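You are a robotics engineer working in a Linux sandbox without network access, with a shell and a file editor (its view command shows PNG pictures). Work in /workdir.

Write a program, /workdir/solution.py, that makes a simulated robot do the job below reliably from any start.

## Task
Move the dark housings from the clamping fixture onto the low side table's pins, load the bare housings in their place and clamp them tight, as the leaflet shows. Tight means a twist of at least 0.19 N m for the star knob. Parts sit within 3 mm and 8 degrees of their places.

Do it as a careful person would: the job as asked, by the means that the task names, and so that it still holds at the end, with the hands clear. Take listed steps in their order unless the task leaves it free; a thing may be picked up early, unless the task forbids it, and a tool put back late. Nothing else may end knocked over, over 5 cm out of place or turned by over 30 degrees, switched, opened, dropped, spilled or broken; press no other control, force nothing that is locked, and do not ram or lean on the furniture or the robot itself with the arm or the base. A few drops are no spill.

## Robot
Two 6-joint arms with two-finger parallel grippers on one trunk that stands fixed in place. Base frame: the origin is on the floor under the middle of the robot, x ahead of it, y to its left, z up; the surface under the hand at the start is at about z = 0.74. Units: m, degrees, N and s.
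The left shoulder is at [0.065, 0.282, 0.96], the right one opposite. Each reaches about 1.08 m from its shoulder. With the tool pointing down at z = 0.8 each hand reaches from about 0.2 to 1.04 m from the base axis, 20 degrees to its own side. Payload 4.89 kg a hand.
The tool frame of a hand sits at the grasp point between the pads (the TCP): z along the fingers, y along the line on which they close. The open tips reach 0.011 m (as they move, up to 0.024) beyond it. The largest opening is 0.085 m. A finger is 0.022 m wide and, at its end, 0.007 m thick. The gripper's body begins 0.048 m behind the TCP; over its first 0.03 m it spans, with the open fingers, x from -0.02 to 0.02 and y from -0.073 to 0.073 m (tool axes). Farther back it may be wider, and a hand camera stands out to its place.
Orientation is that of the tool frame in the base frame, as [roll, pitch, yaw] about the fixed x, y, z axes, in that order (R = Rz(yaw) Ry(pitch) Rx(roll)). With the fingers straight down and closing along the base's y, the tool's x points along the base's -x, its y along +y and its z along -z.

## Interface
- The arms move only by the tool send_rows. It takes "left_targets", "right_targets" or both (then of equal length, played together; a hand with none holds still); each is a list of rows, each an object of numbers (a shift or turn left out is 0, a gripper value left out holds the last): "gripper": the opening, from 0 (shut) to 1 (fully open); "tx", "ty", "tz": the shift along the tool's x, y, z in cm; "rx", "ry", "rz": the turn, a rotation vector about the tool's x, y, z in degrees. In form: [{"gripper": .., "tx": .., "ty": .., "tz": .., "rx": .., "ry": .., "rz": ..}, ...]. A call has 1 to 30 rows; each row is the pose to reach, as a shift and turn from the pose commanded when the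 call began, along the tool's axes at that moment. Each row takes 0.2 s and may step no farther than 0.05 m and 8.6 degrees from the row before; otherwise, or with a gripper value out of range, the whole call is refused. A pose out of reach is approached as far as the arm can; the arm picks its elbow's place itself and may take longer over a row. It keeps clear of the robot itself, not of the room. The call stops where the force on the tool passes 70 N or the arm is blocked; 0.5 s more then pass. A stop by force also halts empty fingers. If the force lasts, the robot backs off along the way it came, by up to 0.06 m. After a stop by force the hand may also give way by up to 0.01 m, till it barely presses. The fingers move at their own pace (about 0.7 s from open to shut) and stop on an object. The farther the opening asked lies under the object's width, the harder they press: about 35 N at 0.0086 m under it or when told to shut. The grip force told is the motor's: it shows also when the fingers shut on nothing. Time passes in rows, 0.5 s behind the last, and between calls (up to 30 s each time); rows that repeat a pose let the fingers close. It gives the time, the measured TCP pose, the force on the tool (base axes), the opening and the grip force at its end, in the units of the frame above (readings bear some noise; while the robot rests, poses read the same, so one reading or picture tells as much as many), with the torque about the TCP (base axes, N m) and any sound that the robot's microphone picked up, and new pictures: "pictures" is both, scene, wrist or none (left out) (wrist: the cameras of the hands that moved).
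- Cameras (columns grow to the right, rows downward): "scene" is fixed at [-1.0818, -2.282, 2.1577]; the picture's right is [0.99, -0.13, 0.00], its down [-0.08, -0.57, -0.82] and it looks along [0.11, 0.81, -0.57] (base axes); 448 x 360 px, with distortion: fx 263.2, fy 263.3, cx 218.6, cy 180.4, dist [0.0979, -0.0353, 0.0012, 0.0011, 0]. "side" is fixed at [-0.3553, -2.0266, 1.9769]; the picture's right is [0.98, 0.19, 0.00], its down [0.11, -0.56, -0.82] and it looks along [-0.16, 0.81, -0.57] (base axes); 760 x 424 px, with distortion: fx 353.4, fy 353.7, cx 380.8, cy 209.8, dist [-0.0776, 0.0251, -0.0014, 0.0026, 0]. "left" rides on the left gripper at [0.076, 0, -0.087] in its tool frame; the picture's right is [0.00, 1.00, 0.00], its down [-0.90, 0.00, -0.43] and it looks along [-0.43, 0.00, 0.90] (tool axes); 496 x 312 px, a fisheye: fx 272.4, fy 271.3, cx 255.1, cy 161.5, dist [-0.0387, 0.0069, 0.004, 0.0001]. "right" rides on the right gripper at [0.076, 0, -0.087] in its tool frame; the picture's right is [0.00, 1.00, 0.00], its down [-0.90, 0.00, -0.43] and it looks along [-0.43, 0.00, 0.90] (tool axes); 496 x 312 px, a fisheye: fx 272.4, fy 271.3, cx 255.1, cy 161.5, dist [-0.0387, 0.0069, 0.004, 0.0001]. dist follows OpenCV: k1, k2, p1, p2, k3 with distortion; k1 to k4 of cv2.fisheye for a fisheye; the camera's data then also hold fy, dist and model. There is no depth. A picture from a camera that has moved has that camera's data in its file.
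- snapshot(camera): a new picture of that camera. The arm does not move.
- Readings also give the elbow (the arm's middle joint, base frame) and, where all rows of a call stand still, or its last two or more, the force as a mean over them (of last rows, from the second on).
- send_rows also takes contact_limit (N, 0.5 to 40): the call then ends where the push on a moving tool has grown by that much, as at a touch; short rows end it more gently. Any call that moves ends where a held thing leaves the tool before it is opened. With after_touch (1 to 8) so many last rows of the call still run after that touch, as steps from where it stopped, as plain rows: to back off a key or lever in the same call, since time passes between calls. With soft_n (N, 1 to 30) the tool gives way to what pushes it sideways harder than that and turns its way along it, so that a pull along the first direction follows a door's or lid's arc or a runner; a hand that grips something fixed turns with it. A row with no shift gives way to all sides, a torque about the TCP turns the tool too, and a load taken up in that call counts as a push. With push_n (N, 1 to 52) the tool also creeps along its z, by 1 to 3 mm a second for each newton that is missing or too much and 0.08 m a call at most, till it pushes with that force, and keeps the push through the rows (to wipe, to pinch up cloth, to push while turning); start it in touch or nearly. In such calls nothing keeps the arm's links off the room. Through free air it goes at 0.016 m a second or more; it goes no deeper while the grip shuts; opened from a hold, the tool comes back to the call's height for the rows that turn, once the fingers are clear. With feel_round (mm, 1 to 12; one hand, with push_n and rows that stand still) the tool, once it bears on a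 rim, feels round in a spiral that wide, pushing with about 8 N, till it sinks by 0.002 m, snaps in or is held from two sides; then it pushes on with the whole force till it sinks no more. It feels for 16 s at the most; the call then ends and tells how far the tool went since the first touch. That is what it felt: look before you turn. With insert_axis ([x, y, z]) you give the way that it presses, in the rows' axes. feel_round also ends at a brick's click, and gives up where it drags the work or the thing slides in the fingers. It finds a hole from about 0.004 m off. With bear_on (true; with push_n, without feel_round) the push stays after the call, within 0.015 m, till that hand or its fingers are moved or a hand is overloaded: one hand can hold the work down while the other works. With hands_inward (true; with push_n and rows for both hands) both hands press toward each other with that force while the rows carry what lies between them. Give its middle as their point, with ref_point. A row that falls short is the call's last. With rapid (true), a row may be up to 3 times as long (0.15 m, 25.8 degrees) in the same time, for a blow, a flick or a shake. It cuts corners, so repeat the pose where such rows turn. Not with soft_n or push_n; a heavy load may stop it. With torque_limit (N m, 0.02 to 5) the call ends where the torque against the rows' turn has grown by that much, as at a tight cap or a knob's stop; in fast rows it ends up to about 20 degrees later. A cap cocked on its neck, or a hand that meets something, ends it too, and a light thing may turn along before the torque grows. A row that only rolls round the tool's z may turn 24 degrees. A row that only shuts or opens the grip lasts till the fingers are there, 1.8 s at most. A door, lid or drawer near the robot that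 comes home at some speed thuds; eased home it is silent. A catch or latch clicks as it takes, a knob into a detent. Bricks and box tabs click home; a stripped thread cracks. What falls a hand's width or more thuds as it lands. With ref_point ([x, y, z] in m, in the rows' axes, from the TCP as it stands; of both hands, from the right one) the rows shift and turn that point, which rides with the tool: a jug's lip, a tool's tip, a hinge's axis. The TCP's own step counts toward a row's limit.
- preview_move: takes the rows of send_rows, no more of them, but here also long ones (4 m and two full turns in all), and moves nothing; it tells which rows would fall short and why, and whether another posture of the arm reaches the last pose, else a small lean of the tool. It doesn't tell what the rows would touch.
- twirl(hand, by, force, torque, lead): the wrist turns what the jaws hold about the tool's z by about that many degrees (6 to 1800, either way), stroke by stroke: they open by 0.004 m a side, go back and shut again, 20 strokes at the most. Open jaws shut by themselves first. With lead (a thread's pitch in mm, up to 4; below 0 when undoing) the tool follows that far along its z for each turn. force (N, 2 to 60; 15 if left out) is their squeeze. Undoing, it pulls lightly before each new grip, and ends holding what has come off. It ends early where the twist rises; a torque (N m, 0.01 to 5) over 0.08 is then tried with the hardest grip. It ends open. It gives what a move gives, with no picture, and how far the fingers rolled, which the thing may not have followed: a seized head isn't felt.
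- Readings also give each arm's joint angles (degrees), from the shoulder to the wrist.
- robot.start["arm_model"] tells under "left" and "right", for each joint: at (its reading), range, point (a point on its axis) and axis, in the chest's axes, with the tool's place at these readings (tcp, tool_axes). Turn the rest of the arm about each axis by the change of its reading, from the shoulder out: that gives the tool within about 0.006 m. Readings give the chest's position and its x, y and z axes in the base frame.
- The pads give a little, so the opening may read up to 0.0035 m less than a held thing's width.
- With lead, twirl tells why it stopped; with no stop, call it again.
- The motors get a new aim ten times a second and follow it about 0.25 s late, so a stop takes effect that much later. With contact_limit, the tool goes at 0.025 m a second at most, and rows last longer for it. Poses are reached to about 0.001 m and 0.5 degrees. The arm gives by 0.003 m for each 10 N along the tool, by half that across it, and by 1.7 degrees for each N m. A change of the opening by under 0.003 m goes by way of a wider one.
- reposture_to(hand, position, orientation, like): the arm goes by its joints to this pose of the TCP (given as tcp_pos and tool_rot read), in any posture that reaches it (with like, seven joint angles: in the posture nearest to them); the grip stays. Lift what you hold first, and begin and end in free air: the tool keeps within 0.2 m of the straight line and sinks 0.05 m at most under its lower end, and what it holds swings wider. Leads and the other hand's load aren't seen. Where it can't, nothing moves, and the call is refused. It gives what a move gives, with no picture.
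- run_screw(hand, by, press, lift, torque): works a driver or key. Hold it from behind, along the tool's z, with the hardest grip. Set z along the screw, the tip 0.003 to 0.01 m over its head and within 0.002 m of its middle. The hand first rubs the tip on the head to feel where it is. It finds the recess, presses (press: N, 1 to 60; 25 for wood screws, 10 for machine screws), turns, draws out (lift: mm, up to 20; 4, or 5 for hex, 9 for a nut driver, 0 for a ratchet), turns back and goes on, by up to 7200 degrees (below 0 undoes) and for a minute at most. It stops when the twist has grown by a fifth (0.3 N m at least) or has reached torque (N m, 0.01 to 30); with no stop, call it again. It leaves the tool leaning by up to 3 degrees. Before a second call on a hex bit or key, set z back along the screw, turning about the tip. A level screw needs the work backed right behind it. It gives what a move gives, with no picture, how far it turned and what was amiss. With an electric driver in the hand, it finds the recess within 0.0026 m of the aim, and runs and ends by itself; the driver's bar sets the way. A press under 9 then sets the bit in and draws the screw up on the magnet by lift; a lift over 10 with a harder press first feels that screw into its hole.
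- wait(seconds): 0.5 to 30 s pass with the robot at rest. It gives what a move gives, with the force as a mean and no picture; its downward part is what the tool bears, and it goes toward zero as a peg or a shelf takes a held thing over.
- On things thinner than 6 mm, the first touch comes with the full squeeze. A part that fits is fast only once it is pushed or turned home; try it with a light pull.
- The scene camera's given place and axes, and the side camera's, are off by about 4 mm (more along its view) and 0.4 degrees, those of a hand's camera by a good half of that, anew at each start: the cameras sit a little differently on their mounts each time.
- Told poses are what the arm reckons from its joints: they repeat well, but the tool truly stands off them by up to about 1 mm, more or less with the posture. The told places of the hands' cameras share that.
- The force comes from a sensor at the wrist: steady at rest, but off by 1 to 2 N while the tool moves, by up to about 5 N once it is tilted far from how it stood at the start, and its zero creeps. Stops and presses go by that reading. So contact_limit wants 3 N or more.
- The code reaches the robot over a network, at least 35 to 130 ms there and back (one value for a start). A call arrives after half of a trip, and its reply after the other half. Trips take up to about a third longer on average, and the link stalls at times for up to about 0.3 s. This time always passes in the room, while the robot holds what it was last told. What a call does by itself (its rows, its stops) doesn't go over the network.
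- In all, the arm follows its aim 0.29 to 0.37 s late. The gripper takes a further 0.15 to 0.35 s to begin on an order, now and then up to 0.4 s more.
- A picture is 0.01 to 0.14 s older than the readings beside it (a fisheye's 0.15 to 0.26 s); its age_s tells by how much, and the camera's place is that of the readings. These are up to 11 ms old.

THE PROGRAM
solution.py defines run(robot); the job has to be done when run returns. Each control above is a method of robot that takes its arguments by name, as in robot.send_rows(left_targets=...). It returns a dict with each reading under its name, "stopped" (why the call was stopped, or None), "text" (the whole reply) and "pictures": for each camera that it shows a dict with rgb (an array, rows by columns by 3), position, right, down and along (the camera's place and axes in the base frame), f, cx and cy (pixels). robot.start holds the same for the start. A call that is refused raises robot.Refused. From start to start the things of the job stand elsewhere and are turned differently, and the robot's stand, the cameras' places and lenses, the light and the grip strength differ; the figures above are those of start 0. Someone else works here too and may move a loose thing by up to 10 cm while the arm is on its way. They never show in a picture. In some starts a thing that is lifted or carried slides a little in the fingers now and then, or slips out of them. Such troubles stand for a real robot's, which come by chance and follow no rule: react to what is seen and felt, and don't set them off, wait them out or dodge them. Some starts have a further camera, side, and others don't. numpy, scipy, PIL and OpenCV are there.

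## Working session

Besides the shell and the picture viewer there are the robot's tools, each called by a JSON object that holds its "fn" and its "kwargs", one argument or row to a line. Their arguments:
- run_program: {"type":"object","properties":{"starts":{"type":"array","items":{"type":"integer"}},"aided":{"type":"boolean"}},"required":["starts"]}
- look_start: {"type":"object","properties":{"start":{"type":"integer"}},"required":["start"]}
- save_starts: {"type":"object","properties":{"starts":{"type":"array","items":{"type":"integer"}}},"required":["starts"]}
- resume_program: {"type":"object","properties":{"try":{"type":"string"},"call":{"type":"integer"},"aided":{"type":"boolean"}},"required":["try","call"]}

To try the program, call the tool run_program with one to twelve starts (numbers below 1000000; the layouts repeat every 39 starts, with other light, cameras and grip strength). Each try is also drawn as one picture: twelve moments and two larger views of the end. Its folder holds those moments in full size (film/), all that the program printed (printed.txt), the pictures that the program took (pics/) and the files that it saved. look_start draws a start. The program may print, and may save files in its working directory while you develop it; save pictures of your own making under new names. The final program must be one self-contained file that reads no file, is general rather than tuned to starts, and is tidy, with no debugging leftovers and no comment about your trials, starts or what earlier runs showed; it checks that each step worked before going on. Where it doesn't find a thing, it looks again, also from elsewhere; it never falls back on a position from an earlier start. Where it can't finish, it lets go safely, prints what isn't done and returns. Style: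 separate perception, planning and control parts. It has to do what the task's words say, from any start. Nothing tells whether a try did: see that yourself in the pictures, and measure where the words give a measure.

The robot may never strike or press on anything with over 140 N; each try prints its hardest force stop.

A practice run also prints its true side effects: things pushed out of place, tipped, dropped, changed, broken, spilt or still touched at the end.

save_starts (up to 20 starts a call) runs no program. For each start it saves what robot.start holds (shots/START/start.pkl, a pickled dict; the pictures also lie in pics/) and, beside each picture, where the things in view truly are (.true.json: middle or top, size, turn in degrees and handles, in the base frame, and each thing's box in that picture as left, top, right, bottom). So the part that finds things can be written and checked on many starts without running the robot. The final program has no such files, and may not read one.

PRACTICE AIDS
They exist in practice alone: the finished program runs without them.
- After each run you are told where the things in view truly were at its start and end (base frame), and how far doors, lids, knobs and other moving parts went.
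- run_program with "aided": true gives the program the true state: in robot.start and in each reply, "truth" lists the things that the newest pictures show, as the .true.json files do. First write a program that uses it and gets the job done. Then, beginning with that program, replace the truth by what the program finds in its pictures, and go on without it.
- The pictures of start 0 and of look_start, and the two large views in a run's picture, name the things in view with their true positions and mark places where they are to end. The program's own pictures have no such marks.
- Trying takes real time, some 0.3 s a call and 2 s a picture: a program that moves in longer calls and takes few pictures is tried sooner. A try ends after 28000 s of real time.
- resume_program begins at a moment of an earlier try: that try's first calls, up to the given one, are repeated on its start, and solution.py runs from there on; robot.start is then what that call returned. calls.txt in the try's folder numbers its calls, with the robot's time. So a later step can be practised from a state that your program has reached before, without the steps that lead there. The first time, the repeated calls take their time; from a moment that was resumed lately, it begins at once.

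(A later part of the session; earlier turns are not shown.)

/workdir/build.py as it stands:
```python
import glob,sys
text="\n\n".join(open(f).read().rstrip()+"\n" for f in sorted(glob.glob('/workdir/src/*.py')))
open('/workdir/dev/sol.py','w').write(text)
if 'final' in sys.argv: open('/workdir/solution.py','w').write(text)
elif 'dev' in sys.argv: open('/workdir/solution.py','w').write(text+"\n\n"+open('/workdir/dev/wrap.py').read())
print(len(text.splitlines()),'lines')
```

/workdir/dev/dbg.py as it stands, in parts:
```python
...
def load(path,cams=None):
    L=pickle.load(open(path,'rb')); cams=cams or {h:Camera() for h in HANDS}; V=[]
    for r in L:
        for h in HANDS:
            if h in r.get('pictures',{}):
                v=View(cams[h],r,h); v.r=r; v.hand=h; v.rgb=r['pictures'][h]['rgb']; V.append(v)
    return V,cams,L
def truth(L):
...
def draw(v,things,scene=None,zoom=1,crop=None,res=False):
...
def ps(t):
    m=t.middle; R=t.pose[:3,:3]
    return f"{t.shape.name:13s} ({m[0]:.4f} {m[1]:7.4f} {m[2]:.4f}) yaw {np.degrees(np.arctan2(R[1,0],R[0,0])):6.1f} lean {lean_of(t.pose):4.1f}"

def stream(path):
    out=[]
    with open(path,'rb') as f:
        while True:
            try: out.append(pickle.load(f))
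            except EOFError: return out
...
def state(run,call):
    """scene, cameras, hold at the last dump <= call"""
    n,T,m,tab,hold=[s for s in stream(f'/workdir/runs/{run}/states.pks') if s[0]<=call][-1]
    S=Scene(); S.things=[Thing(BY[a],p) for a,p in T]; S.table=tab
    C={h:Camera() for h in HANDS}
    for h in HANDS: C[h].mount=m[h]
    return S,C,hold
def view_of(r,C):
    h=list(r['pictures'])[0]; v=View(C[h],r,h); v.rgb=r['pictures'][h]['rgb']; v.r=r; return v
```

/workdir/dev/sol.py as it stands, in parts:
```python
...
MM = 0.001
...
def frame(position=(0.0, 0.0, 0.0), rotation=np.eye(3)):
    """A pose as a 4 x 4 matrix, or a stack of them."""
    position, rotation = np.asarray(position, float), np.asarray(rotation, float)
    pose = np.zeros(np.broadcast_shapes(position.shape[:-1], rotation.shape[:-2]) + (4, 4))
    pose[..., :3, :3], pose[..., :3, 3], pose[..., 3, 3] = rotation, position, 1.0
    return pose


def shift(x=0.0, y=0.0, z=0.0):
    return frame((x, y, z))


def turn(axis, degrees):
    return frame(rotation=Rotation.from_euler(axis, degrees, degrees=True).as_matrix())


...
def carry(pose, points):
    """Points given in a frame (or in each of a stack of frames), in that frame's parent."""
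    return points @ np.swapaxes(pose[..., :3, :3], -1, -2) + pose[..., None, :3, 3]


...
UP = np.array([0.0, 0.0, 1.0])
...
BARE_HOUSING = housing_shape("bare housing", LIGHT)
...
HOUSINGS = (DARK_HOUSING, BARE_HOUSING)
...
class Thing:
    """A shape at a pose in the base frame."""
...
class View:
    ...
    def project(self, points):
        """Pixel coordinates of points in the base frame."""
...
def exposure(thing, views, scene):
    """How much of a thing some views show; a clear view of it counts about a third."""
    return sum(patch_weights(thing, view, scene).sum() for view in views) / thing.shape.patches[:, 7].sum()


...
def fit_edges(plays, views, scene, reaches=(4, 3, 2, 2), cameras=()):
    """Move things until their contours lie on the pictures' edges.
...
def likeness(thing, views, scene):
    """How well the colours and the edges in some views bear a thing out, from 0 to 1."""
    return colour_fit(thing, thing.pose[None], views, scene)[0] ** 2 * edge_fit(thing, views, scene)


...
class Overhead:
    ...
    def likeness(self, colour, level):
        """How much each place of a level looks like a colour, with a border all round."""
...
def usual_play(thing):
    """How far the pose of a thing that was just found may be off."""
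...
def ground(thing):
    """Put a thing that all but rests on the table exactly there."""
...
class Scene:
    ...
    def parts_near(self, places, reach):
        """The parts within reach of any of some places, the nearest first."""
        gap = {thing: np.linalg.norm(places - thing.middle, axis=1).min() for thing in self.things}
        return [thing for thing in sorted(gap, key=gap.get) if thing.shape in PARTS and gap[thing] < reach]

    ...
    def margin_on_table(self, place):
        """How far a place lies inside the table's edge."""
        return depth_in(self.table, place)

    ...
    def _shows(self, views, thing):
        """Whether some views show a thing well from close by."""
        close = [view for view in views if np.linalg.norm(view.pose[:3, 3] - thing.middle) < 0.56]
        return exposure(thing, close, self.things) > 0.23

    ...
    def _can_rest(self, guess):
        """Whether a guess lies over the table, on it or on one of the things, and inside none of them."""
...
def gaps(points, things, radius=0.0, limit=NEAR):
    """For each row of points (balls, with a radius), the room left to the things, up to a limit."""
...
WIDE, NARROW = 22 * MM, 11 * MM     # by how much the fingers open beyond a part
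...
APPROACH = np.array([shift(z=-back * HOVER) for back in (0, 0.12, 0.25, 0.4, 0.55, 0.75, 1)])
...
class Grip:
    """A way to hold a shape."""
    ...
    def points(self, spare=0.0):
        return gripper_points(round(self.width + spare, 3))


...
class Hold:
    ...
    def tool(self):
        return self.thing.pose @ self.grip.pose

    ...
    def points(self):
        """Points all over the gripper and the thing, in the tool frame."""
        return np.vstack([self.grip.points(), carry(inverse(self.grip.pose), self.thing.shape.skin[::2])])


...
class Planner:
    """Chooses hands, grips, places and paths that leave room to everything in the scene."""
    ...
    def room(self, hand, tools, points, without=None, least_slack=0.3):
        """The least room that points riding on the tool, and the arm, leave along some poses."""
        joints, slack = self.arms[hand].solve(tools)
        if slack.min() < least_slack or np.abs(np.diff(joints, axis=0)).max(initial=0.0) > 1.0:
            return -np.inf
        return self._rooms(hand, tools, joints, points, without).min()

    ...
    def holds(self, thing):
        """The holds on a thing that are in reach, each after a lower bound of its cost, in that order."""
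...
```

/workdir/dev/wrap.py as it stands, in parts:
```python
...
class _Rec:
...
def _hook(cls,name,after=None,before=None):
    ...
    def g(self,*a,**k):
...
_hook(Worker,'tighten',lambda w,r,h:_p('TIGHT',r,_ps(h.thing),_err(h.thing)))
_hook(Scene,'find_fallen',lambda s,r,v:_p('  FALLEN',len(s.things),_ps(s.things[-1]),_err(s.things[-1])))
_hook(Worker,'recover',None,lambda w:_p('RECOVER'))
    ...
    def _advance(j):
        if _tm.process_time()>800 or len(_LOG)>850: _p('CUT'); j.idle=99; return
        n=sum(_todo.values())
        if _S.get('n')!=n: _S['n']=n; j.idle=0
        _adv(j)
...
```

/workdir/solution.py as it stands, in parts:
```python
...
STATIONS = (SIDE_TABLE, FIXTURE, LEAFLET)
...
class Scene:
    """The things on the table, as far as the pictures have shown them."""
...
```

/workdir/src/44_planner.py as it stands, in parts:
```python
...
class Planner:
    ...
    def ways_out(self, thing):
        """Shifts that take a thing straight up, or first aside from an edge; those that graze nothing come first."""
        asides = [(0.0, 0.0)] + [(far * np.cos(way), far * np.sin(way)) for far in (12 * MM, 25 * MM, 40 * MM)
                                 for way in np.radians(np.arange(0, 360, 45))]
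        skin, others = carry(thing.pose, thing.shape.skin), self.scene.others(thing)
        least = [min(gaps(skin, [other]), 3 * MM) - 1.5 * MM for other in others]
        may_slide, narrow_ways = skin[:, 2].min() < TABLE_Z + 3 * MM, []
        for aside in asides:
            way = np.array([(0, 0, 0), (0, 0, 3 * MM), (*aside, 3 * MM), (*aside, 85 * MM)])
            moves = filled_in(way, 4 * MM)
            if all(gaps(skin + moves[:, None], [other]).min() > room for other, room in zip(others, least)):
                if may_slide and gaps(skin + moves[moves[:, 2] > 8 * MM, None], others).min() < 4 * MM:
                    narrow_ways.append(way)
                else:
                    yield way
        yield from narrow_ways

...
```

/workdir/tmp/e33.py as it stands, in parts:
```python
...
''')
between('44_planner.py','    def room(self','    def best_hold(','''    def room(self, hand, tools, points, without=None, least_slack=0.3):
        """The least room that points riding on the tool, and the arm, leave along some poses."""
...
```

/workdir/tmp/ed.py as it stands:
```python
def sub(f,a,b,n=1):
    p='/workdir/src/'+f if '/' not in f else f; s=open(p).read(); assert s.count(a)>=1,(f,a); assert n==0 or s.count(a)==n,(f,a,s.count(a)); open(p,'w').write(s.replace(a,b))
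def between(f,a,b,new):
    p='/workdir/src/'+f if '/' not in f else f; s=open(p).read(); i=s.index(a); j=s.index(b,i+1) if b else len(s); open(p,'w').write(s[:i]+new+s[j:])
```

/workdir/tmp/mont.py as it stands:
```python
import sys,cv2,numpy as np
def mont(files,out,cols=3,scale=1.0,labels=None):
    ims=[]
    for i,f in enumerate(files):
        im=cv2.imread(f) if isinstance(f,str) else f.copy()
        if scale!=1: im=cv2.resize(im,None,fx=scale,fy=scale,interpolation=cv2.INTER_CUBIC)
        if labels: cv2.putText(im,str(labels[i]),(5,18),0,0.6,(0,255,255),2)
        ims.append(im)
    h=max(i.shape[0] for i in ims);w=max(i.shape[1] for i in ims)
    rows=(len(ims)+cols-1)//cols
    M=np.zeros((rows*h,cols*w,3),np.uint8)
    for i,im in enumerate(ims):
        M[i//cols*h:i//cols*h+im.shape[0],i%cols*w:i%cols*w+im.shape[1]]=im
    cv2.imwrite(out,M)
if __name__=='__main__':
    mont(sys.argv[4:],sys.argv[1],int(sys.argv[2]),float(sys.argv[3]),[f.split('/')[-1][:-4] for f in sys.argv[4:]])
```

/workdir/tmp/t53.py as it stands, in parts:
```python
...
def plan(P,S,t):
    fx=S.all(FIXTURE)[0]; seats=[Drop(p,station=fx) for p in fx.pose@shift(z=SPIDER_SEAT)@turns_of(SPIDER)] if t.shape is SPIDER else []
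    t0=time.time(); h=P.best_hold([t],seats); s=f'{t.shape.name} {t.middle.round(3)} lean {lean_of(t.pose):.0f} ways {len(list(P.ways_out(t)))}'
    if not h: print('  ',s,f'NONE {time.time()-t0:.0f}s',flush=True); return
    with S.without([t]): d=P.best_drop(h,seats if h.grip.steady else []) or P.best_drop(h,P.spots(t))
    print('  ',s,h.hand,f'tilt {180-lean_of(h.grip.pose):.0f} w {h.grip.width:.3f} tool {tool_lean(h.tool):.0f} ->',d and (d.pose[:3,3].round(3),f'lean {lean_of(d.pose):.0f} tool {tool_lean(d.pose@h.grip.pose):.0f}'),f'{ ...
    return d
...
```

```bash
cd /workdir; cp final_v3.py solution.py; for s in 8106 9101 8103; do echo "== $s"; sed -n '/DROPPED/,$p' runs/032_start$s/dev.txt | grep -v "  grip\|  stop\|seated;\| SEAT" | head -48 | cut -c1-170; done
```

```text
== 8106
[183 417s] DROPPED bare housing from [ 0.538 -0.23   0.951]
[183 417s] !! place dropped
[183 417s] RECOVER
[195 446s] LOOKED [ 0.54 -0.23] missing []
[195 446s] PICK right bare housing (0.5254 -0.0463 0.7820) yaw 12.5 lean 0.0 yaw-0.0 tilt0.0 at[-2.  0. 53.] sp22
[199 461s]   confirm bare housing (0.5254 -0.0459 0.7820) yaw 12.9 lean 0.0 fit 0.62 ERR [-1.6 -0.9  0. ] dyaw -0.1 lean 0.0/0
[201 465s]   confirm bare housing (0.5254 -0.0457 0.7820) yaw 12.7 lean 0.0 fit 0.53 ERR [-1.6 -0.7  0. ] dyaw -0.3 lean 0.0/0
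[220 504s]   confirm bare housing (0.5232 -0.1988 0.8082) yaw 89.9 lean 0.0 fit 0.57 ERR [-1.8 -0.8  0.2] dyaw -0.1 lean 0.0/0
[220 504s] PICK right bare housing (0.6799 0.0649 0.7820) yaw -130.1 lean 0.0 yaw180.0 tilt0.0 at[-2.  0. 53.] sp22
[223 511s]   confirm bare housing (0.6804 0.0648 0.7820) yaw -130.1 lean 0.0 fit 0.68 ERR [-1.6 -1.2  0. ] dyaw -0.1 lean 0.0/0
[225 515s]   confirm bare housing (0.6804 0.0651 0.7820) yaw -130.1 lean 0.0 fit 0.61 ERR [-1.6 -0.9  0. ] dyaw -0.1 lean 0.0/0
[244 554s]   confirm bare housing (0.5233 -0.3036 0.8080) yaw -89.9 lean 0.1 fit 0.54 ERR [-1.7 -1.6  0. ] dyaw 0.1 lean 0.1/0
[244 554s] PICK right bare housing (0.4037 -0.4270 0.7695) yaw 143.8 lean 93.9 yaw45.0 tilt60.0 at[ 3.3  5.  42. ] sp22
[251 570s]   confirm bare housing (0.4041 -0.4250 0.7694) yaw 144.2 lean 93.0 fit 0.18 ERR [-1.9 -1.   1.4] dyaw -0.8 lean 93.0/91
[253 574s]   confirm bare housing (0.4039 -0.4264 0.7680) yaw 145.2 lean 91.4 fit 0.19 ERR [-2.1 -2.4 -0. ] dyaw 0.2 lean 91.4/91
[254 576s] !! pick there is no room to grip the bare housing
[254 576s] RECOVER
[267 609s] LOOKED [ 0.4  -0.43] missing []
[267 609s] PICK right bare housing (0.4039 -0.4264 0.7680) yaw 145.2 lean 91.4 yaw-135.0 tilt45.0 at[ 7.3  9.  47.7] sp22
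[271 619s]   confirm bare housing (0.4042 -0.4251 0.7683) yaw 145.0 lean 91.9 fit 0.29 ERR [-1.8 -1.1  0.3] dyaw 0.0 lean 91.9/91
[273 622s]   confirm bare housing (0.4044 -0.4246 0.7681) yaw 145.1 lean 91.6 fit 0.35 ERR [-1.6 -0.6  0.1] dyaw 0.1 lean 91.6/91
[282 645s] !! _move the right hand didn't get through: stopped in row 13 (right hand): the held thing left the tool; the commanded pose is now the measured one
[282 645s] RECOVER
[295 678s] LOOKED [ 0.38 -0.65] missing ['bare housing']
[327 775s] LOOKED [ 0.5  -0.65] missing ['bare housing']
[336 821s] LOOKED [ 0.5  -0.25] missing ['bare housing']
[346 862s] LOOKED [0.5  0.15] missing ['bare housing']
[357 918s] LOOKED [ 0.8  -0.65] missing ['bare housing']
[367 953s] LOOKED [ 0.8  -0.25] missing ['bare housing']
[378 993s] LOOKED [0.8  0.15] missing ['bare housing']
[378 993s] SURVEY missing ['bare housing']
[378 993s] !! advance no bare housing is in sight
[378 993s] RECOVER
[388 1024s]   FALLEN 12 bare housing (0.5233 -0.3036 0.8080) yaw -89.9 lean 0.1 ERR [-1.7 -1.6  0. ] dyaw 0.1 lean 0.1/0
[388 1024s] LOOKED [ 0.38 -0.65] missing ['bare housing']
[420 1144s]   FALLEN 12 bare housing (0.5233 -0.3036 0.8080) yaw -89.9 lean 0.1 ERR [-1.7 -1.6  0. ] dyaw 0.1 lean 0.1/0
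[420 1144s] LOOKED [ 0.5  -0.65] missing ['bare housing']
[431 1207s]   FALLEN 12 bare housing (0.5233 -0.3036 0.8080) yaw -89.9 lean 0.1 ERR [-1.7 -1.6  0. ] dyaw 0.1 lean 0.1/0
[431 1207s] LOOKED [ 0.5  -0.25] missing ['bare housing']
[440 1262s]   FALLEN 12 bare housing (0.5233 -0.3036 0.8080) yaw -89.9 lean 0.1 ERR [-1.7 -1.6  0. ] dyaw 0.1 lean 0.1/0
[440 1262s] LOOKED [0.5  0.15] missing ['bare housing']
[449 1310s]   FALLEN 12 bare housing (0.5233 -0.3036 0.8080) yaw -89.9 lean 0.1 ERR [-1.7 -1.6  0. ] dyaw 0.1 lean 0.1/0
[449 1310s] LOOKED [ 0.8  -0.65] missing ['bare housing']
[456 1354s]   FALLEN 12 bare housing (0.5233 -0.3036 0.8080) yaw -89.9 lean 0.1 ERR [-1.7 -1.6  0. ] dyaw 0.1 lean 0.1/0
[456 1354s] LOOKED [ 0.8  -0.25] missing ['bare housing']
[466 1407s]   FALLEN 12 bare housing (0.5233 -0.3036 0.8080) yaw -89.9 lean 0.1 ERR [-1.7 -1.6  0. ] dyaw 0.1 lean 0.1/0
[466 1407s] LOOKED [0.8  0.15] missing ['bare housing']
[466 1407s] SURVEY missing ['bare housing']
== 9101
[116 280s] DROPPED dark housing from [ 0.702 -0.372  0.954]
[116 280s] !! place dropped
[116 280s] RECOVER
[128 308s] LOOKED [ 0.7  -0.37] missing ['dark housing']
[150 365s] SURVEY missing []
[150 365s] PICK right star knob (0.6213 -0.6001 0.7500) yaw 11.9 lean 0.0 yaw-90.0 tilt0.0 at[ 0.  0. 26.] sp22
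[156 394s]   confirm star knob (0.6215 -0.6001 0.7500) yaw 12.2 lean 0.0 fit 0.65 ERR [-0.5 -0.1  0. ] dyaw 0.2 lean 0.0/0
[158 398s]   confirm star knob (0.6214 -0.6000 0.7500) yaw 12.3 lean 0.0 fit 0.58 ERR [-0.6  0.   0. ] dyaw 0.3 lean 0.0/0
[166 412s]  RELAY [ 0.53 -0.66  0.74] lean 0
[173 423s]   confirm star knob (0.5298 -0.6597 0.7500) yaw 0.7 lean 0.0 fit 0.71 ERR [-1.2  0.3  0. ] dyaw 0.7 lean 0.0/0
[173 423s] PICK right dark housing (0.7416 -0.4925 0.8514) yaw -90.0 lean 0.4 yaw-0.0 tilt0.0 at[-2.  0. 74.] sp22
[177 448s]   confirm dark housing (0.7418 -0.4930 0.8527) yaw -90.0 lean 0.9 fit 0.50 ERR [-1.2  0.   1.7] dyaw 0.0 lean 0.9/0
[179 452s]   confirm dark housing (0.7420 -0.4930 0.8529) yaw -90.1 lean 1.2 fit 0.50 ERR [-1.   0.   1.9] dyaw -0.1 lean 1.2/0
[182 460s] !! pick the dark housing has no way out
[182 460s] RECOVER
[191 482s] LOOKED [ 0.74 -0.49] missing []
[191 482s] PICK right dark housing (0.6460 -0.3756 0.8521) yaw -89.9 lean 0.8 yaw-0.0 tilt0.0 at[-2.  0. 61.] sp22
[194 508s]   confirm dark housing (0.6457 -0.3750 0.8523) yaw -90.0 lean 0.8 fit 0.63 ERR [-1.3 -0.   1.3] dyaw -0.0 lean 0.8/0
[196 512s]   confirm dark housing (0.6457 -0.3752 0.8518) yaw -90.1 lean 0.6 fit 0.59 ERR [-1.3 -0.2  0.8] dyaw -0.1 lean 0.6/0
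[204 530s]  RELAY [ 0.4701 -0.39    0.74  ] lean 0
[212 546s]   confirm dark housing (0.4699 -0.3897 0.7820) yaw -119.8 lean 0.0 fit 0.63 ERR [-1.1  0.3  0. ] dyaw 0.2 lean 0.0/0
[212 546s] PICK right dark housing (0.7421 -0.3750 0.8522) yaw -90.1 lean 0.8 yaw-0.0 tilt0.0 at[-2.  0. 53.] sp22
[215 563s]   confirm dark housing (0.7422 -0.3749 0.8526) yaw -90.0 lean 0.9 fit 0.55 ERR [-0.8  0.1  1.6] dyaw 0.0 lean 0.9/0
[217 567s]   confirm dark housing (0.7423 -0.3753 0.8518) yaw -90.1 lean 0.6 fit 0.60 ERR [-0.7 -0.3  0.8] dyaw -0.1 lean 0.6/0
[225 585s]  RELAY [ 0.4401 -0.24    0.74  ] lean 0
[234 602s]   confirm dark housing (0.4408 -0.2396 0.7820) yaw -120.4 lean 0.0 fit 0.64 ERR [-1.2 -0.6  0. ] dyaw -0.4 lean 0.0/0
[234 602s] !! advance no grip on the dark housing is free
[234 602s] RECOVER
[247 639s] LOOKED [ 0.68 -0.49] missing ['dark housing']
[268 695s] SURVEY missing []
[268 695s] PICK right dark housing (0.4699 -0.3897 0.7820) yaw -119.8 lean 0.0 yaw-0.0 tilt0.0 at[-2.  0. 53.] sp22
[274 717s]   confirm dark housing (0.4698 -0.3900 0.7820) yaw -120.0 lean 0.0 fit 0.60 ERR [-1.2  0.   0. ] dyaw 0.0 lean 0.0/0
[276 721s]   confirm dark housing (0.4698 -0.3901 0.7820) yaw -120.2 lean 0.0 fit 0.63 ERR [-1.2 -0.1  0. ] dyaw -0.2 lean 0.0/0
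[294 756s]   confirm dark housing (0.6461 -0.3752 0.8522) yaw -89.8 lean 0.5 fit 0.61 ERR [-0.9 -0.2  1.2] dyaw 0.2 lean 0.5/0
[294 756s] PICK right dark housing (0.4408 -0.2396 0.7820) yaw -120.4 lean 0.0 yaw-0.0 tilt0.0 at[-2.  0. 53.] sp22
[297 762s]   confirm dark housing (0.4409 -0.2399 0.7820) yaw -120.4 lean 0.0 fit 0.65 ERR [-1.1 -0.9  0. ] dyaw -0.4 lean 0.0/0
[299 767s]   confirm dark housing (0.4409 -0.2400 0.7820) yaw -120.3 lean 0.0 fit 0.66 ERR [-1.1 -1.   0. ] dyaw -0.3 lean 0.0/0
[318 805s]   confirm dark housing (0.7417 -0.3752 0.8523) yaw -90.7 lean 0.5 fit 0.55 ERR [-1.3 -0.2  1.3] dyaw -0.7 lean 0.5/0
[318 805s] PICK right dark housing (0.6461 -0.3752 0.8522) yaw -89.8 lean 0.5 yaw-0.0 tilt0.0 at[-2.  0. 61.] sp22
[321 830s]   confirm dark housing (0.6463 -0.3755 0.8523) yaw -90.3 lean 0.7 fit 0.52 ERR [-0.7 -0.5  1.3] dyaw -0.3 lean 0.7/0
[323 834s]   confirm dark housing (0.6459 -0.3758 0.8519) yaw -89.7 lean 0.7 fit 0.55 ERR [-1.1 -0.8  0.9] dyaw 0.3 lean 0.7/0
[331 852s]  RELAY [ 0.4701 -0.36    0.74  ] lean 0
[340 869s]   confirm dark housing (0.4699 -0.3595 0.7820) yaw -119.8 lean 0.0 fit 0.60 ERR [-1.1 -0.5  0. ] dyaw 0.2 lean 0.0/0
[340 869s] PICK right dark housing (0.7417 -0.3752 0.8523) yaw -90.7 lean 0.5 yaw-0.0 tilt0.0 at[-2.  0. 53.] sp22
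[343 887s]   confirm dark housing (0.7421 -0.3752 0.8526) yaw -90.6 lean 0.6 fit 0.54 ERR [-0.9 -0.2  1.6] dyaw -0.6 lean 0.6/0
[345 891s]   confirm dark housing (0.7420 -0.3757 0.8517) yaw -90.4 lean 0.5 fit 0.63 ERR [-1.  -0.7  0.7] dyaw -0.4 lean 0.5/0
[353 909s]  RELAY [ 0.44   -0.5401  0.74  ] lean 0
[361 925s]   confirm dark housing (0.4395 -0.5397 0.7820) yaw -150.3 lean 0.0 fit 0.68 ERR [-1.5  0.3  0. ] dyaw -0.3 lean 0.0/0
== 8103
[280 667s] DROPPED bare housing from [ 0.621 -0.16   0.948]
[280 667s] !! place dropped
[280 667s] RECOVER
[293 699s] LOOKED [ 0.62 -0.16] missing ['bare housing']
[326 812s] LOOKED [ 0.5  -0.65] missing ['bare housing']
[335 847s] LOOKED [ 0.5  -0.25] missing ['bare housing']
[345 894s] LOOKED [0.5  0.15] missing ['bare housing']
[356 930s] LOOKED [ 0.8  -0.65] missing ['bare housing']
[365 968s] LOOKED [ 0.8  -0.25] missing ['bare housing']
[376 1015s] LOOKED [0.8  0.15] missing ['bare housing']
[376 1015s] SURVEY missing ['bare housing']
[376 1015s] PICK right bare housing (0.7321 0.0573 0.7820) yaw -160.4 lean 0.0 yaw180.0 tilt0.0 at[-2.  0. 53.] sp22
[382 1040s]   confirm bare housing (0.7323 0.0584 0.7820) yaw -159.9 lean 0.0 fit 0.67 ERR [1.3 0.4 0. ] dyaw 0.1 lean 0.0/0
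[384 1044s]   confirm bare housing (0.7324 0.0584 0.7820) yaw -160.1 lean 0.0 fit 0.52 ERR [1.4 0.4 0. ] dyaw -0.1 lean 0.0/0
[403 1086s]   confirm bare housing (0.5756 -0.2520 0.8093) yaw -90.1 lean 0.5 fit 0.65 ERR [0.6 0.  1.3] dyaw -0.1 lean 0.5/0
[403 1086s] RECOVER
[414 1114s]   FALLEN 12 bare housing (0.5756 -0.2520 0.8093) yaw -90.1 lean 0.5 ERR [0.6 0.  1.3] dyaw -0.1 lean 0.5/0
[414 1114s] LOOKED [ 0.58 -0.25] missing ['bare housing']
[445 1241s]   FALLEN 12 bare housing (0.5756 -0.2520 0.8093) yaw -90.1 lean 0.5 ERR [0.6 0.  1.3] dyaw -0.1 lean 0.5/0
[445 1241s] LOOKED [ 0.5  -0.65] missing ['bare housing']
[456 1304s]   FALLEN 12 bare housing (0.5756 -0.2520 0.8093) yaw -90.1 lean 0.5 ERR [0.6 0.  1.3] dyaw -0.1 lean 0.5/0
[456 1304s] LOOKED [ 0.5  -0.25] missing ['bare housing']
[465 1360s]   FALLEN 13 bare housing (0.6319 -0.1604 0.7874) yaw -98.4 lean 83.6 ERR [-14.1  -0.4  -0.6] dyaw -16.4 lean 83.6/80
[465 1360s] LOOKED [0.5  0.15] missing []
[465 1360s] SURVEY missing []
[465 1360s] PICK right bare housing (0.6046 -0.0012 0.7820) yaw 85.0 lean 0.0 yaw-0.0 tilt0.0 at[-2.  0. 53.] sp22
[468 1377s]   confirm bare housing (0.6036 -0.0021 0.7820) yaw 84.7 lean 0.0 fit 0.67 ERR [ 0.6 -0.1  0. ] dyaw -0.3 lean 0.0/0
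[470 1382s]   confirm bare housing (0.6035 -0.0019 0.7820) yaw 84.6 lean 0.0 fit 0.50 ERR [0.5 0.1 0. ] dyaw -0.4 lean 0.0/0
[490 1425s]   confirm bare housing (0.6767 -0.2523 0.8087) yaw -89.7 lean 0.1 fit 0.60 ERR [ 1.7 -0.3  0.7] dyaw 0.3 lean 0.1/0
[490 1425s] !! advance no grip on the bare housing is free
[490 1425s] RECOVER
[502 1470s]   FALLEN 12 bare housing (0.6767 -0.2523 0.8087) yaw -89.7 lean 0.1 ERR [ 1.7 -0.3  0.7] dyaw 0.3 lean 0.1/0
[502 1470s] LOOKED [ 0.63 -0.16] missing ['bare housing']
[534 1594s]   FALLEN 12 bare housing (0.6767 -0.2523 0.8087) yaw -89.7 lean 0.1 ERR [ 1.7 -0.3  0.7] dyaw 0.3 lean 0.1/0
[534 1594s] LOOKED [ 0.5  -0.65] missing ['bare housing']
[545 1657s]   FALLEN 12 bare housing (0.6767 -0.2523 0.8087) yaw -89.7 lean 0.1 ERR [ 1.7 -0.3  0.7] dyaw 0.3 lean 0.1/0
[545 1657s] LOOKED [ 0.5  -0.25] missing ['bare housing']
[554 1713s]   FALLEN 13 bare housing (0.6388 -0.1611 0.7878) yaw -87.7 lean 89.5 ERR [-7.2 -1.1 -0.2] dyaw -5.7 lean 89.5/80
[554 1713s] LOOKED [0.5  0.15] missing []
[554 1713s] SURVEY missing []
[554 1713s] !! advance no grip on the bare housing is free
[554 1713s] RECOVER
[564 1763s]   FALLEN 13 bare housing (0.6405 -0.1599 0.7860) yaw -29.6 lean 101.6 ERR [-5.5  0.1 -2. ] dyaw 52.4 lean 101.6/80
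[564 1763s] LOOKED [ 0.64 -0.16] missing []
[564 1763s] !! advance no grip on the bare housing is free
[564 1763s] RECOVER
[572 1814s]   FALLEN 13 bare housing (0.6473 -0.1598 0.7889) yaw -81.2 lean 79.1 ERR [1.3 0.2 0.9] dyaw 0.8 lean 79.1/80
[572 1814s] LOOKED [ 0.64 -0.16] missing []
```

```bash
cd /workdir; cat > tmp/t62.py <<'EOF'
import sys,pickle,time; sys.path+=['/workdir/dev','/workdir/tmp']
from dbg import *
from t53 import plan
ims=[]
for s,n,c in ((8106,295,(.236,-.582,.766)),(9101,247,(.682,-.486,.83))):
    run=f'032_start{s}'; A=stream(f'/workdir/runs/{run}/log.pks'); L=[r for r in A[:n+1] if r['pictures']][-3:]
    S,C,hold=state(run,n); V=[view_of(r,C) for r in L]; c=np.array(c)
    print(s,'margin',S.margin_on_table(c),'table x',S.table[:,0].min(),[x for x in truth(L) if np.linalg.norm(c-x['centre'])<.02])
    for v in V:
        im=draw(v,[],[],1); u=v.project(c); cv2.circle(im,tuple(map(int,u)),30,(0,0,255),1); ims.append(im)
    S,C,hold=state(run,n if s==8106 else 268); P=Planner(S,A[0])
    if s==8106:
        G=[]
        for way in range(0,360,30):
          for roll in (61,-61,121,-121):
            t=Thing(BARE_HOUSING,shift(*c)@turn('z',way)@turn('y',90)@turn('z',roll)@shift(*-BARE_HOUSING.middle)); fit_edges({t:usual_play(t)},V,S.things,(6,4,3,2)); G.append((likeness(t,V,S.things),t))
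        f,t=max(G,key=lambda g:g[0]); print(f,ps(t),S._can_rest(t),S._shows(V,t),exposure(t,V,S.things)); S.things.append(t); ground(t)
    else: t=S.parts_near([c],.03)[0]; print(ps(t))
    plan(P,S,t)
    for o in S.parts_near([c],.13)[1:]: plan(P,S,o)
mont(ims,'/workdir/tmp/m.png',3)
EOF
python3 tmp/t62.py
```

```text
8106 margin 0.04100000858306885 table x 0.19500000000000003 [{'name': 'small bare housing', 'centre': [0.236, -0.582, 0.766], 'size': [0.094, 0.056, 0.084], 'yaw': -151.0, 'tilt': 91, 'foot_top_z': [0.718, 0.814]}]
0.3117775822860871 bare housing  (0.2341 -0.5830 0.7664) yaw -150.8 lean 89.8 True True 0.5861609671601021
   bare housing [ 0.234 -0.583  0.768] lean 90 ways 25 NONE 2s
9101 margin 0.2990000247955322 table x 0.29500000000000015 [{'name': 'small dark housing', 'centre': [0.682, -0.486, 0.83], 'size': [0.094, 0.056, 0.084], 'yaw': 166.0, 'tilt': 91, 'foot_top_z': [0.786, 0.874]}]
dark housing  (0.6811 -0.4857 0.8307) yaw  166.7 lean 91.2
   dark housing [ 0.681 -0.486  0.831] lean 91 ways 6 NONE 5s
   dark housing [ 0.742 -0.493  0.853] lean 1 ways 0 NONE 2s
```

View /workdir/tmp/m.png

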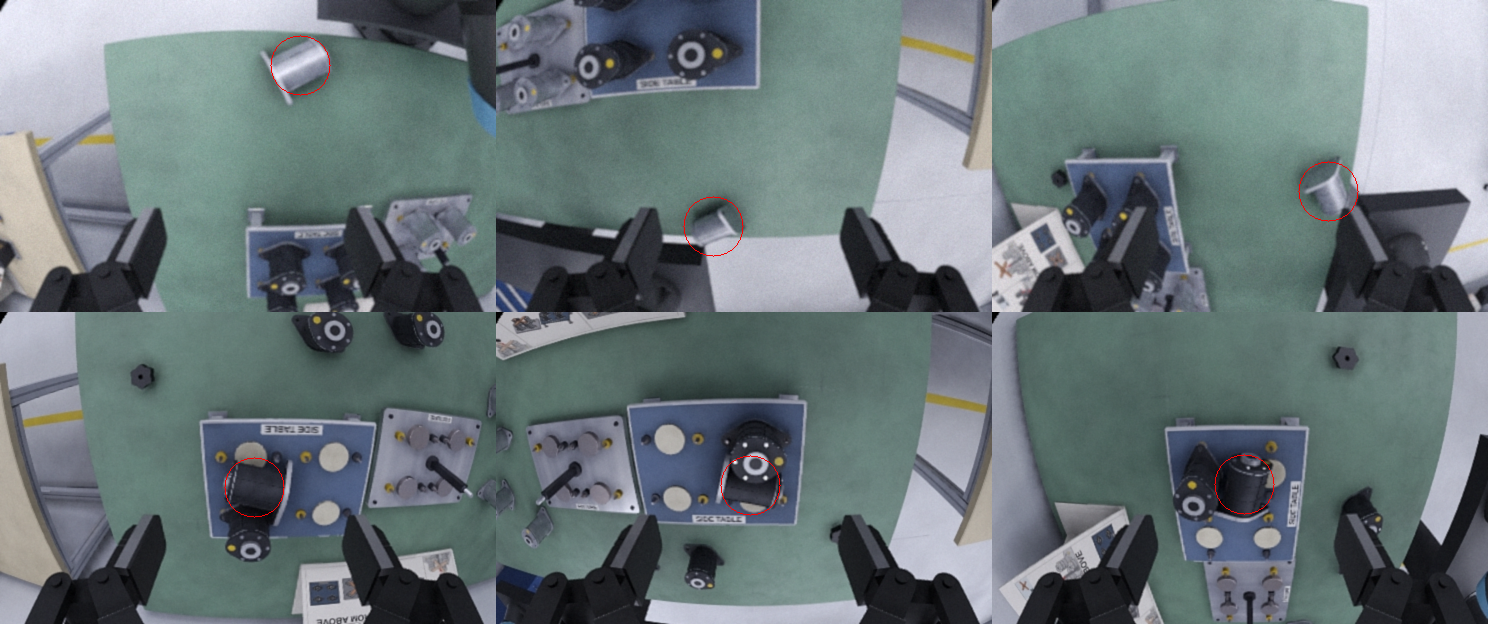

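```bash
cd /workdir; cat > tmp/t63.py <<'EOF'
import sys,pickle,time; sys.path+=['/workdir/dev','/workdir/tmp']
from dbg import *
from t53 import plan
import itertools
poses=pickle.load(open('/workdir/tmp/poses.pkl','rb'))
def cases():
    for key in (('031_start8002',308),('023_start2039',296)):
        S,C,hold=state(*key); t=Thing(BARE_HOUSING,poses[key]); ground(t); S.things.append(t); yield key[0],S,t
    for run,n,c in (('032_start9101',268,(.682,-.486,.83)),('032_start8103',572,(.647,-.16,.789)),('031_start7006',9999,(.704,-.155,.825)),('031_start7001',9999,(.651,-.271,.78))):
        S,C,hold=state(run,n); yield run,S,S.parts_near([np.array(c)],.03)[0]
old=sol.housing_grips
def pinches():
    for side,slant,flip in itertools.product((1,-1),range(-60,61,20),(0,180)):
        z=np.array([-side*np.cos(np.radians(slant)),np.sin(np.radians(slant)),0]); y=np.array([0,0,1.]); R=np.c_[np.cross(y,z),y,z]
        pose=frame(((38.5 if side>0 else -37)*MM,0,3*MM),R)@turn('z',flip)@shift(z=-(21 if side>0 else 19)*MM)
        yield Grip(pose,6*MM,NARROW,8.,False)
if sys.argv[1]=='pinch':
    sol.grips_of=lambda s,f=sol.grips_of:list(pinches()) if s in HOUSINGS else f(s)
for run,S,t in cases():
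    P=Planner(S,stream(f'/workdir/runs/{run}/log.pks')[0]); print(run,ps(t))
    if sys.argv[1]=='pinch':
        if t.shape in HOUSINGS:
            H=P.holds(t); print('   holds',len(H),sorted(round(float(P.room(h.hand,h.tool@APPROACH,h.grip.points(NARROW),t))*1e3,1) for b,h in H)[-4:]); plan(P,S,t)
    else:
        for o in S.parts_near([t.middle],.13)[1:]:
            sk=carry(o.pose,o.shape.skin); print('   ',ps(o),'overlap on lifting',round(float(gaps(sk+(np.arange(0,85,3)[:,None]*UP*MM)[:,None],[t]).min())*1e3,1))
EOF
python3 tmp/t63.py pinch > tmp/a.txt 2>&1 & python3 tmp/t63.py graze > tmp/b.txt 2>&1; wait; cat tmp/a.txt; echo; cat tmp/b.txt; sed -n '/^\[572/,$p' runs/032_start8103/dev.txt | grep -v "  grip\|  stop\|seated;\| SEAT" | head -16 | cut -c1-170
```

```text
031_start8002 bare housing  (0.5763 -0.2339 0.7989) yaw   82.7 lean 57.7
   holds 8 [-16.7, -16.7, -11.2, -11.2]
   bare housing [ 0.576 -0.234  0.799] lean 58 ways 0 NONE 1s
023_start2039 bare housing  (0.5556 -0.2119 0.7889) yaw   79.0 lean 102.1
   holds 16 [20.0, 20.0, 20.0, 20.0]
   bare housing [ 0.556 -0.212  0.789] lean 102 ways 3 NONE 8s
032_start9101 dark housing  (0.6811 -0.4857 0.8307) yaw  166.7 lean 91.2
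   holds 3 [-inf, -15.9, -10.6]
   dark housing [ 0.681 -0.486  0.831] lean 91 ways 6 NONE 2s
032_start8103 bare housing  (0.6473 -0.1598 0.7889) yaw  -81.2 lean 79.1
   holds 10 [-12.6, -12.6, -12.6, -12.6]
   bare housing [ 0.647 -0.16   0.789] lean 79 ways 3 NONE 2s
031_start7006 spider        (0.7043 -0.1550 0.8251) yaw -149.0 lean 96.8
031_start7001 spider        (0.6512 -0.2708 0.7803) yaw   10.1 lean 151.8

031_start8002 bare housing  (0.5763 -0.2339 0.7989) yaw   82.7 lean 57.7
    bare housing  (0.6236 -0.1511 0.8086) yaw  -90.2 lean  0.6 overlap on lifting 10.2
    dark housing  (0.5469 -0.3266 0.8514) yaw  -90.2 lean  0.6 overlap on lifting 16.3
    dark housing  (0.6419 -0.3255 0.8512) yaw  -90.2 lean  0.5 overlap on lifting 20.0
023_start2039 bare housing  (0.5556 -0.2119 0.7889) yaw   79.0 lean 102.1
    bare housing  (0.6252 -0.1975 0.8085) yaw   90.1 lean  0.1 overlap on lifting -0.1
    bare housing  (0.5257 -0.3022 0.8079) yaw  -90.5 lean  0.3 overlap on lifting 8.7
    bare housing  (0.6248 -0.3014 0.8085) yaw  -90.2 lean  0.5 overlap on lifting 20.0
032_start9101 dark housing  (0.6811 -0.4857 0.8307) yaw  166.7 lean 91.2
    dark housing  (0.7420 -0.4930 0.8529) yaw  -90.1 lean  1.2 overlap on lifting -1.3
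032_start8103 bare housing  (0.6473 -0.1598 0.7889) yaw  -81.2 lean 79.1
    bare housing  (0.5756 -0.1483 0.8096) yaw   90.1 lean  0.3 overlap on lifting -2.7
    bare housing  (0.6767 -0.2523 0.8087) yaw  -89.7 lean  0.1 overlap on lifting 18.3
    bare housing  (0.5756 -0.2520 0.8093) yaw  -90.1 lean  0.5 overlap on lifting 20.0
031_start7006 spider        (0.7043 -0.1550 0.8251) yaw -149.0 lean 96.8
    bare housing  (0.7245 -0.2036 0.8085) yaw  -90.0 lean  0.2 overlap on lifting -5.0
    bare housing  (0.7256 -0.0967 0.8087) yaw   89.6 lean  0.6 overlap on lifting -5.0
031_start7001 spider        (0.6512 -0.2708 0.7803) yaw   10.1 lean 151.8
    bare housing  (0.6257 -0.2009 0.8080) yaw  -89.9 lean  0.3 overlap on lifting -4.2
    dark housing  (0.6428 -0.3737 0.8510) yaw  -89.9 lean  0.4 overlap on lifting 8.9
[572 1814s]   FALLEN 13 bare housing (0.6473 -0.1598 0.7889) yaw -81.2 lean 79.1 ERR [1.3 0.2 0.9] dyaw 0.8 lean 79.1/80
[572 1814s] LOOKED [ 0.64 -0.16] missing []
[572 1814s] PICK right bare housing (0.6473 -0.1598 0.7889) yaw -81.2 lean 79.1 yaw-105.0 tilt60.0 at[-0.3 -4.9 46. ] sp22
[578 1858s]   confirm bare housing (0.6473 -0.1604 0.7893) yaw -82.1 lean 79.9 fit 0.40 ERR [ 1.3 -0.4  1.3] dyaw -0.1 lean 79.9/80
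[580 1862s]   confirm bare housing (0.6471 -0.1606 0.7893) yaw -82.1 lean 80.1 fit 0.55 ERR [ 1.1 -0.6  1.3] dyaw -0.1 lean 80.1/80
[581 1864s] !! pick there is no room to grip the bare housing
[581 1864s] RECOVER
[594 1897s]   FALLEN 13 bare housing (0.6471 -0.1606 0.7893) yaw -82.1 lean 80.1 ERR [ 1.1 -0.6  1.3] dyaw -0.1 lean 80.1/80
[594 1897s] LOOKED [ 0.65 -0.16] missing []
[594 1897s] PICK right bare housing (0.6471 -0.1606 0.7893) yaw -82.1 lean 80.1 yaw75.0 tilt60.0 at[-0.3 -4.9 57. ] sp11
[599 1912s]   confirm bare housing (0.6478 -0.1602 0.7885) yaw -82.2 lean 80.2 fit 0.37 ERR [ 1.8 -0.2  0.5] dyaw -0.2 lean 80.2/80
[601 1916s]   confirm bare housing (0.6475 -0.1598 0.7881) yaw -82.3 lean 80.5 fit 0.41 ERR [1.5 0.2 0.1] dyaw -0.3 lean 80.5/80
[611 1939s]  RELAY [ 0.41   -0.1501  0.74  ] lean 0
[620 1958s]   confirm bare housing (0.4113 -0.1496 0.7820) yaw -151.7 lean 0.0 fit 0.39 ERR [ 2.3 -0.6  0. ] dyaw -0.7 lean 0.0/0
[620 1958s] PICK right bare housing (0.4113 -0.1496 0.7820) yaw -151.7 lean 0.0 yaw180.0 tilt0.0 at[-2.  0. 53.] sp22
[626 1970s]   confirm bare housing (0.4096 -0.1485 0.7820) yaw -151.4 lean 0.0 fit 0.73 ERR [0.6 0.5 0. ] dyaw -0.4 lean 0.0/0
```

```bash
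cd /workdir; python3 - <<'EOF'
import sys; sys.path+=['/workdir/tmp']
from ed import *
sub('44_planner.py','''        skin, others = carry(thing.pose, thing.shape.skin), self.scene.others(thing)
        least =''','''        skin, others = carry(thing.pose, thing.shape.skin), self.scene.others(thing)
        if thing.seated:        # it may brush past a loose part that has fallen against it
            others = [other for other in others if other.seated or other.shape in STATIONS]
        least =''')
f='/workdir/dev/wrap.py'
sub(f,"if _tm.process_time()>800 or len(_LOG)>850:","if _tm.process_time()>600 or len(_LOG)>800:")
sub(f,"_hook(Scene,'find_fallen',","_ff=Scene.find_fallen; Scene.find_fallen=lambda s,v:_tm.process_time()<600 and _ff(s,v)\n_hook(Scene,'find_fallen',")
EOF
python3 build.py dev
```

```text
2017 lines
```

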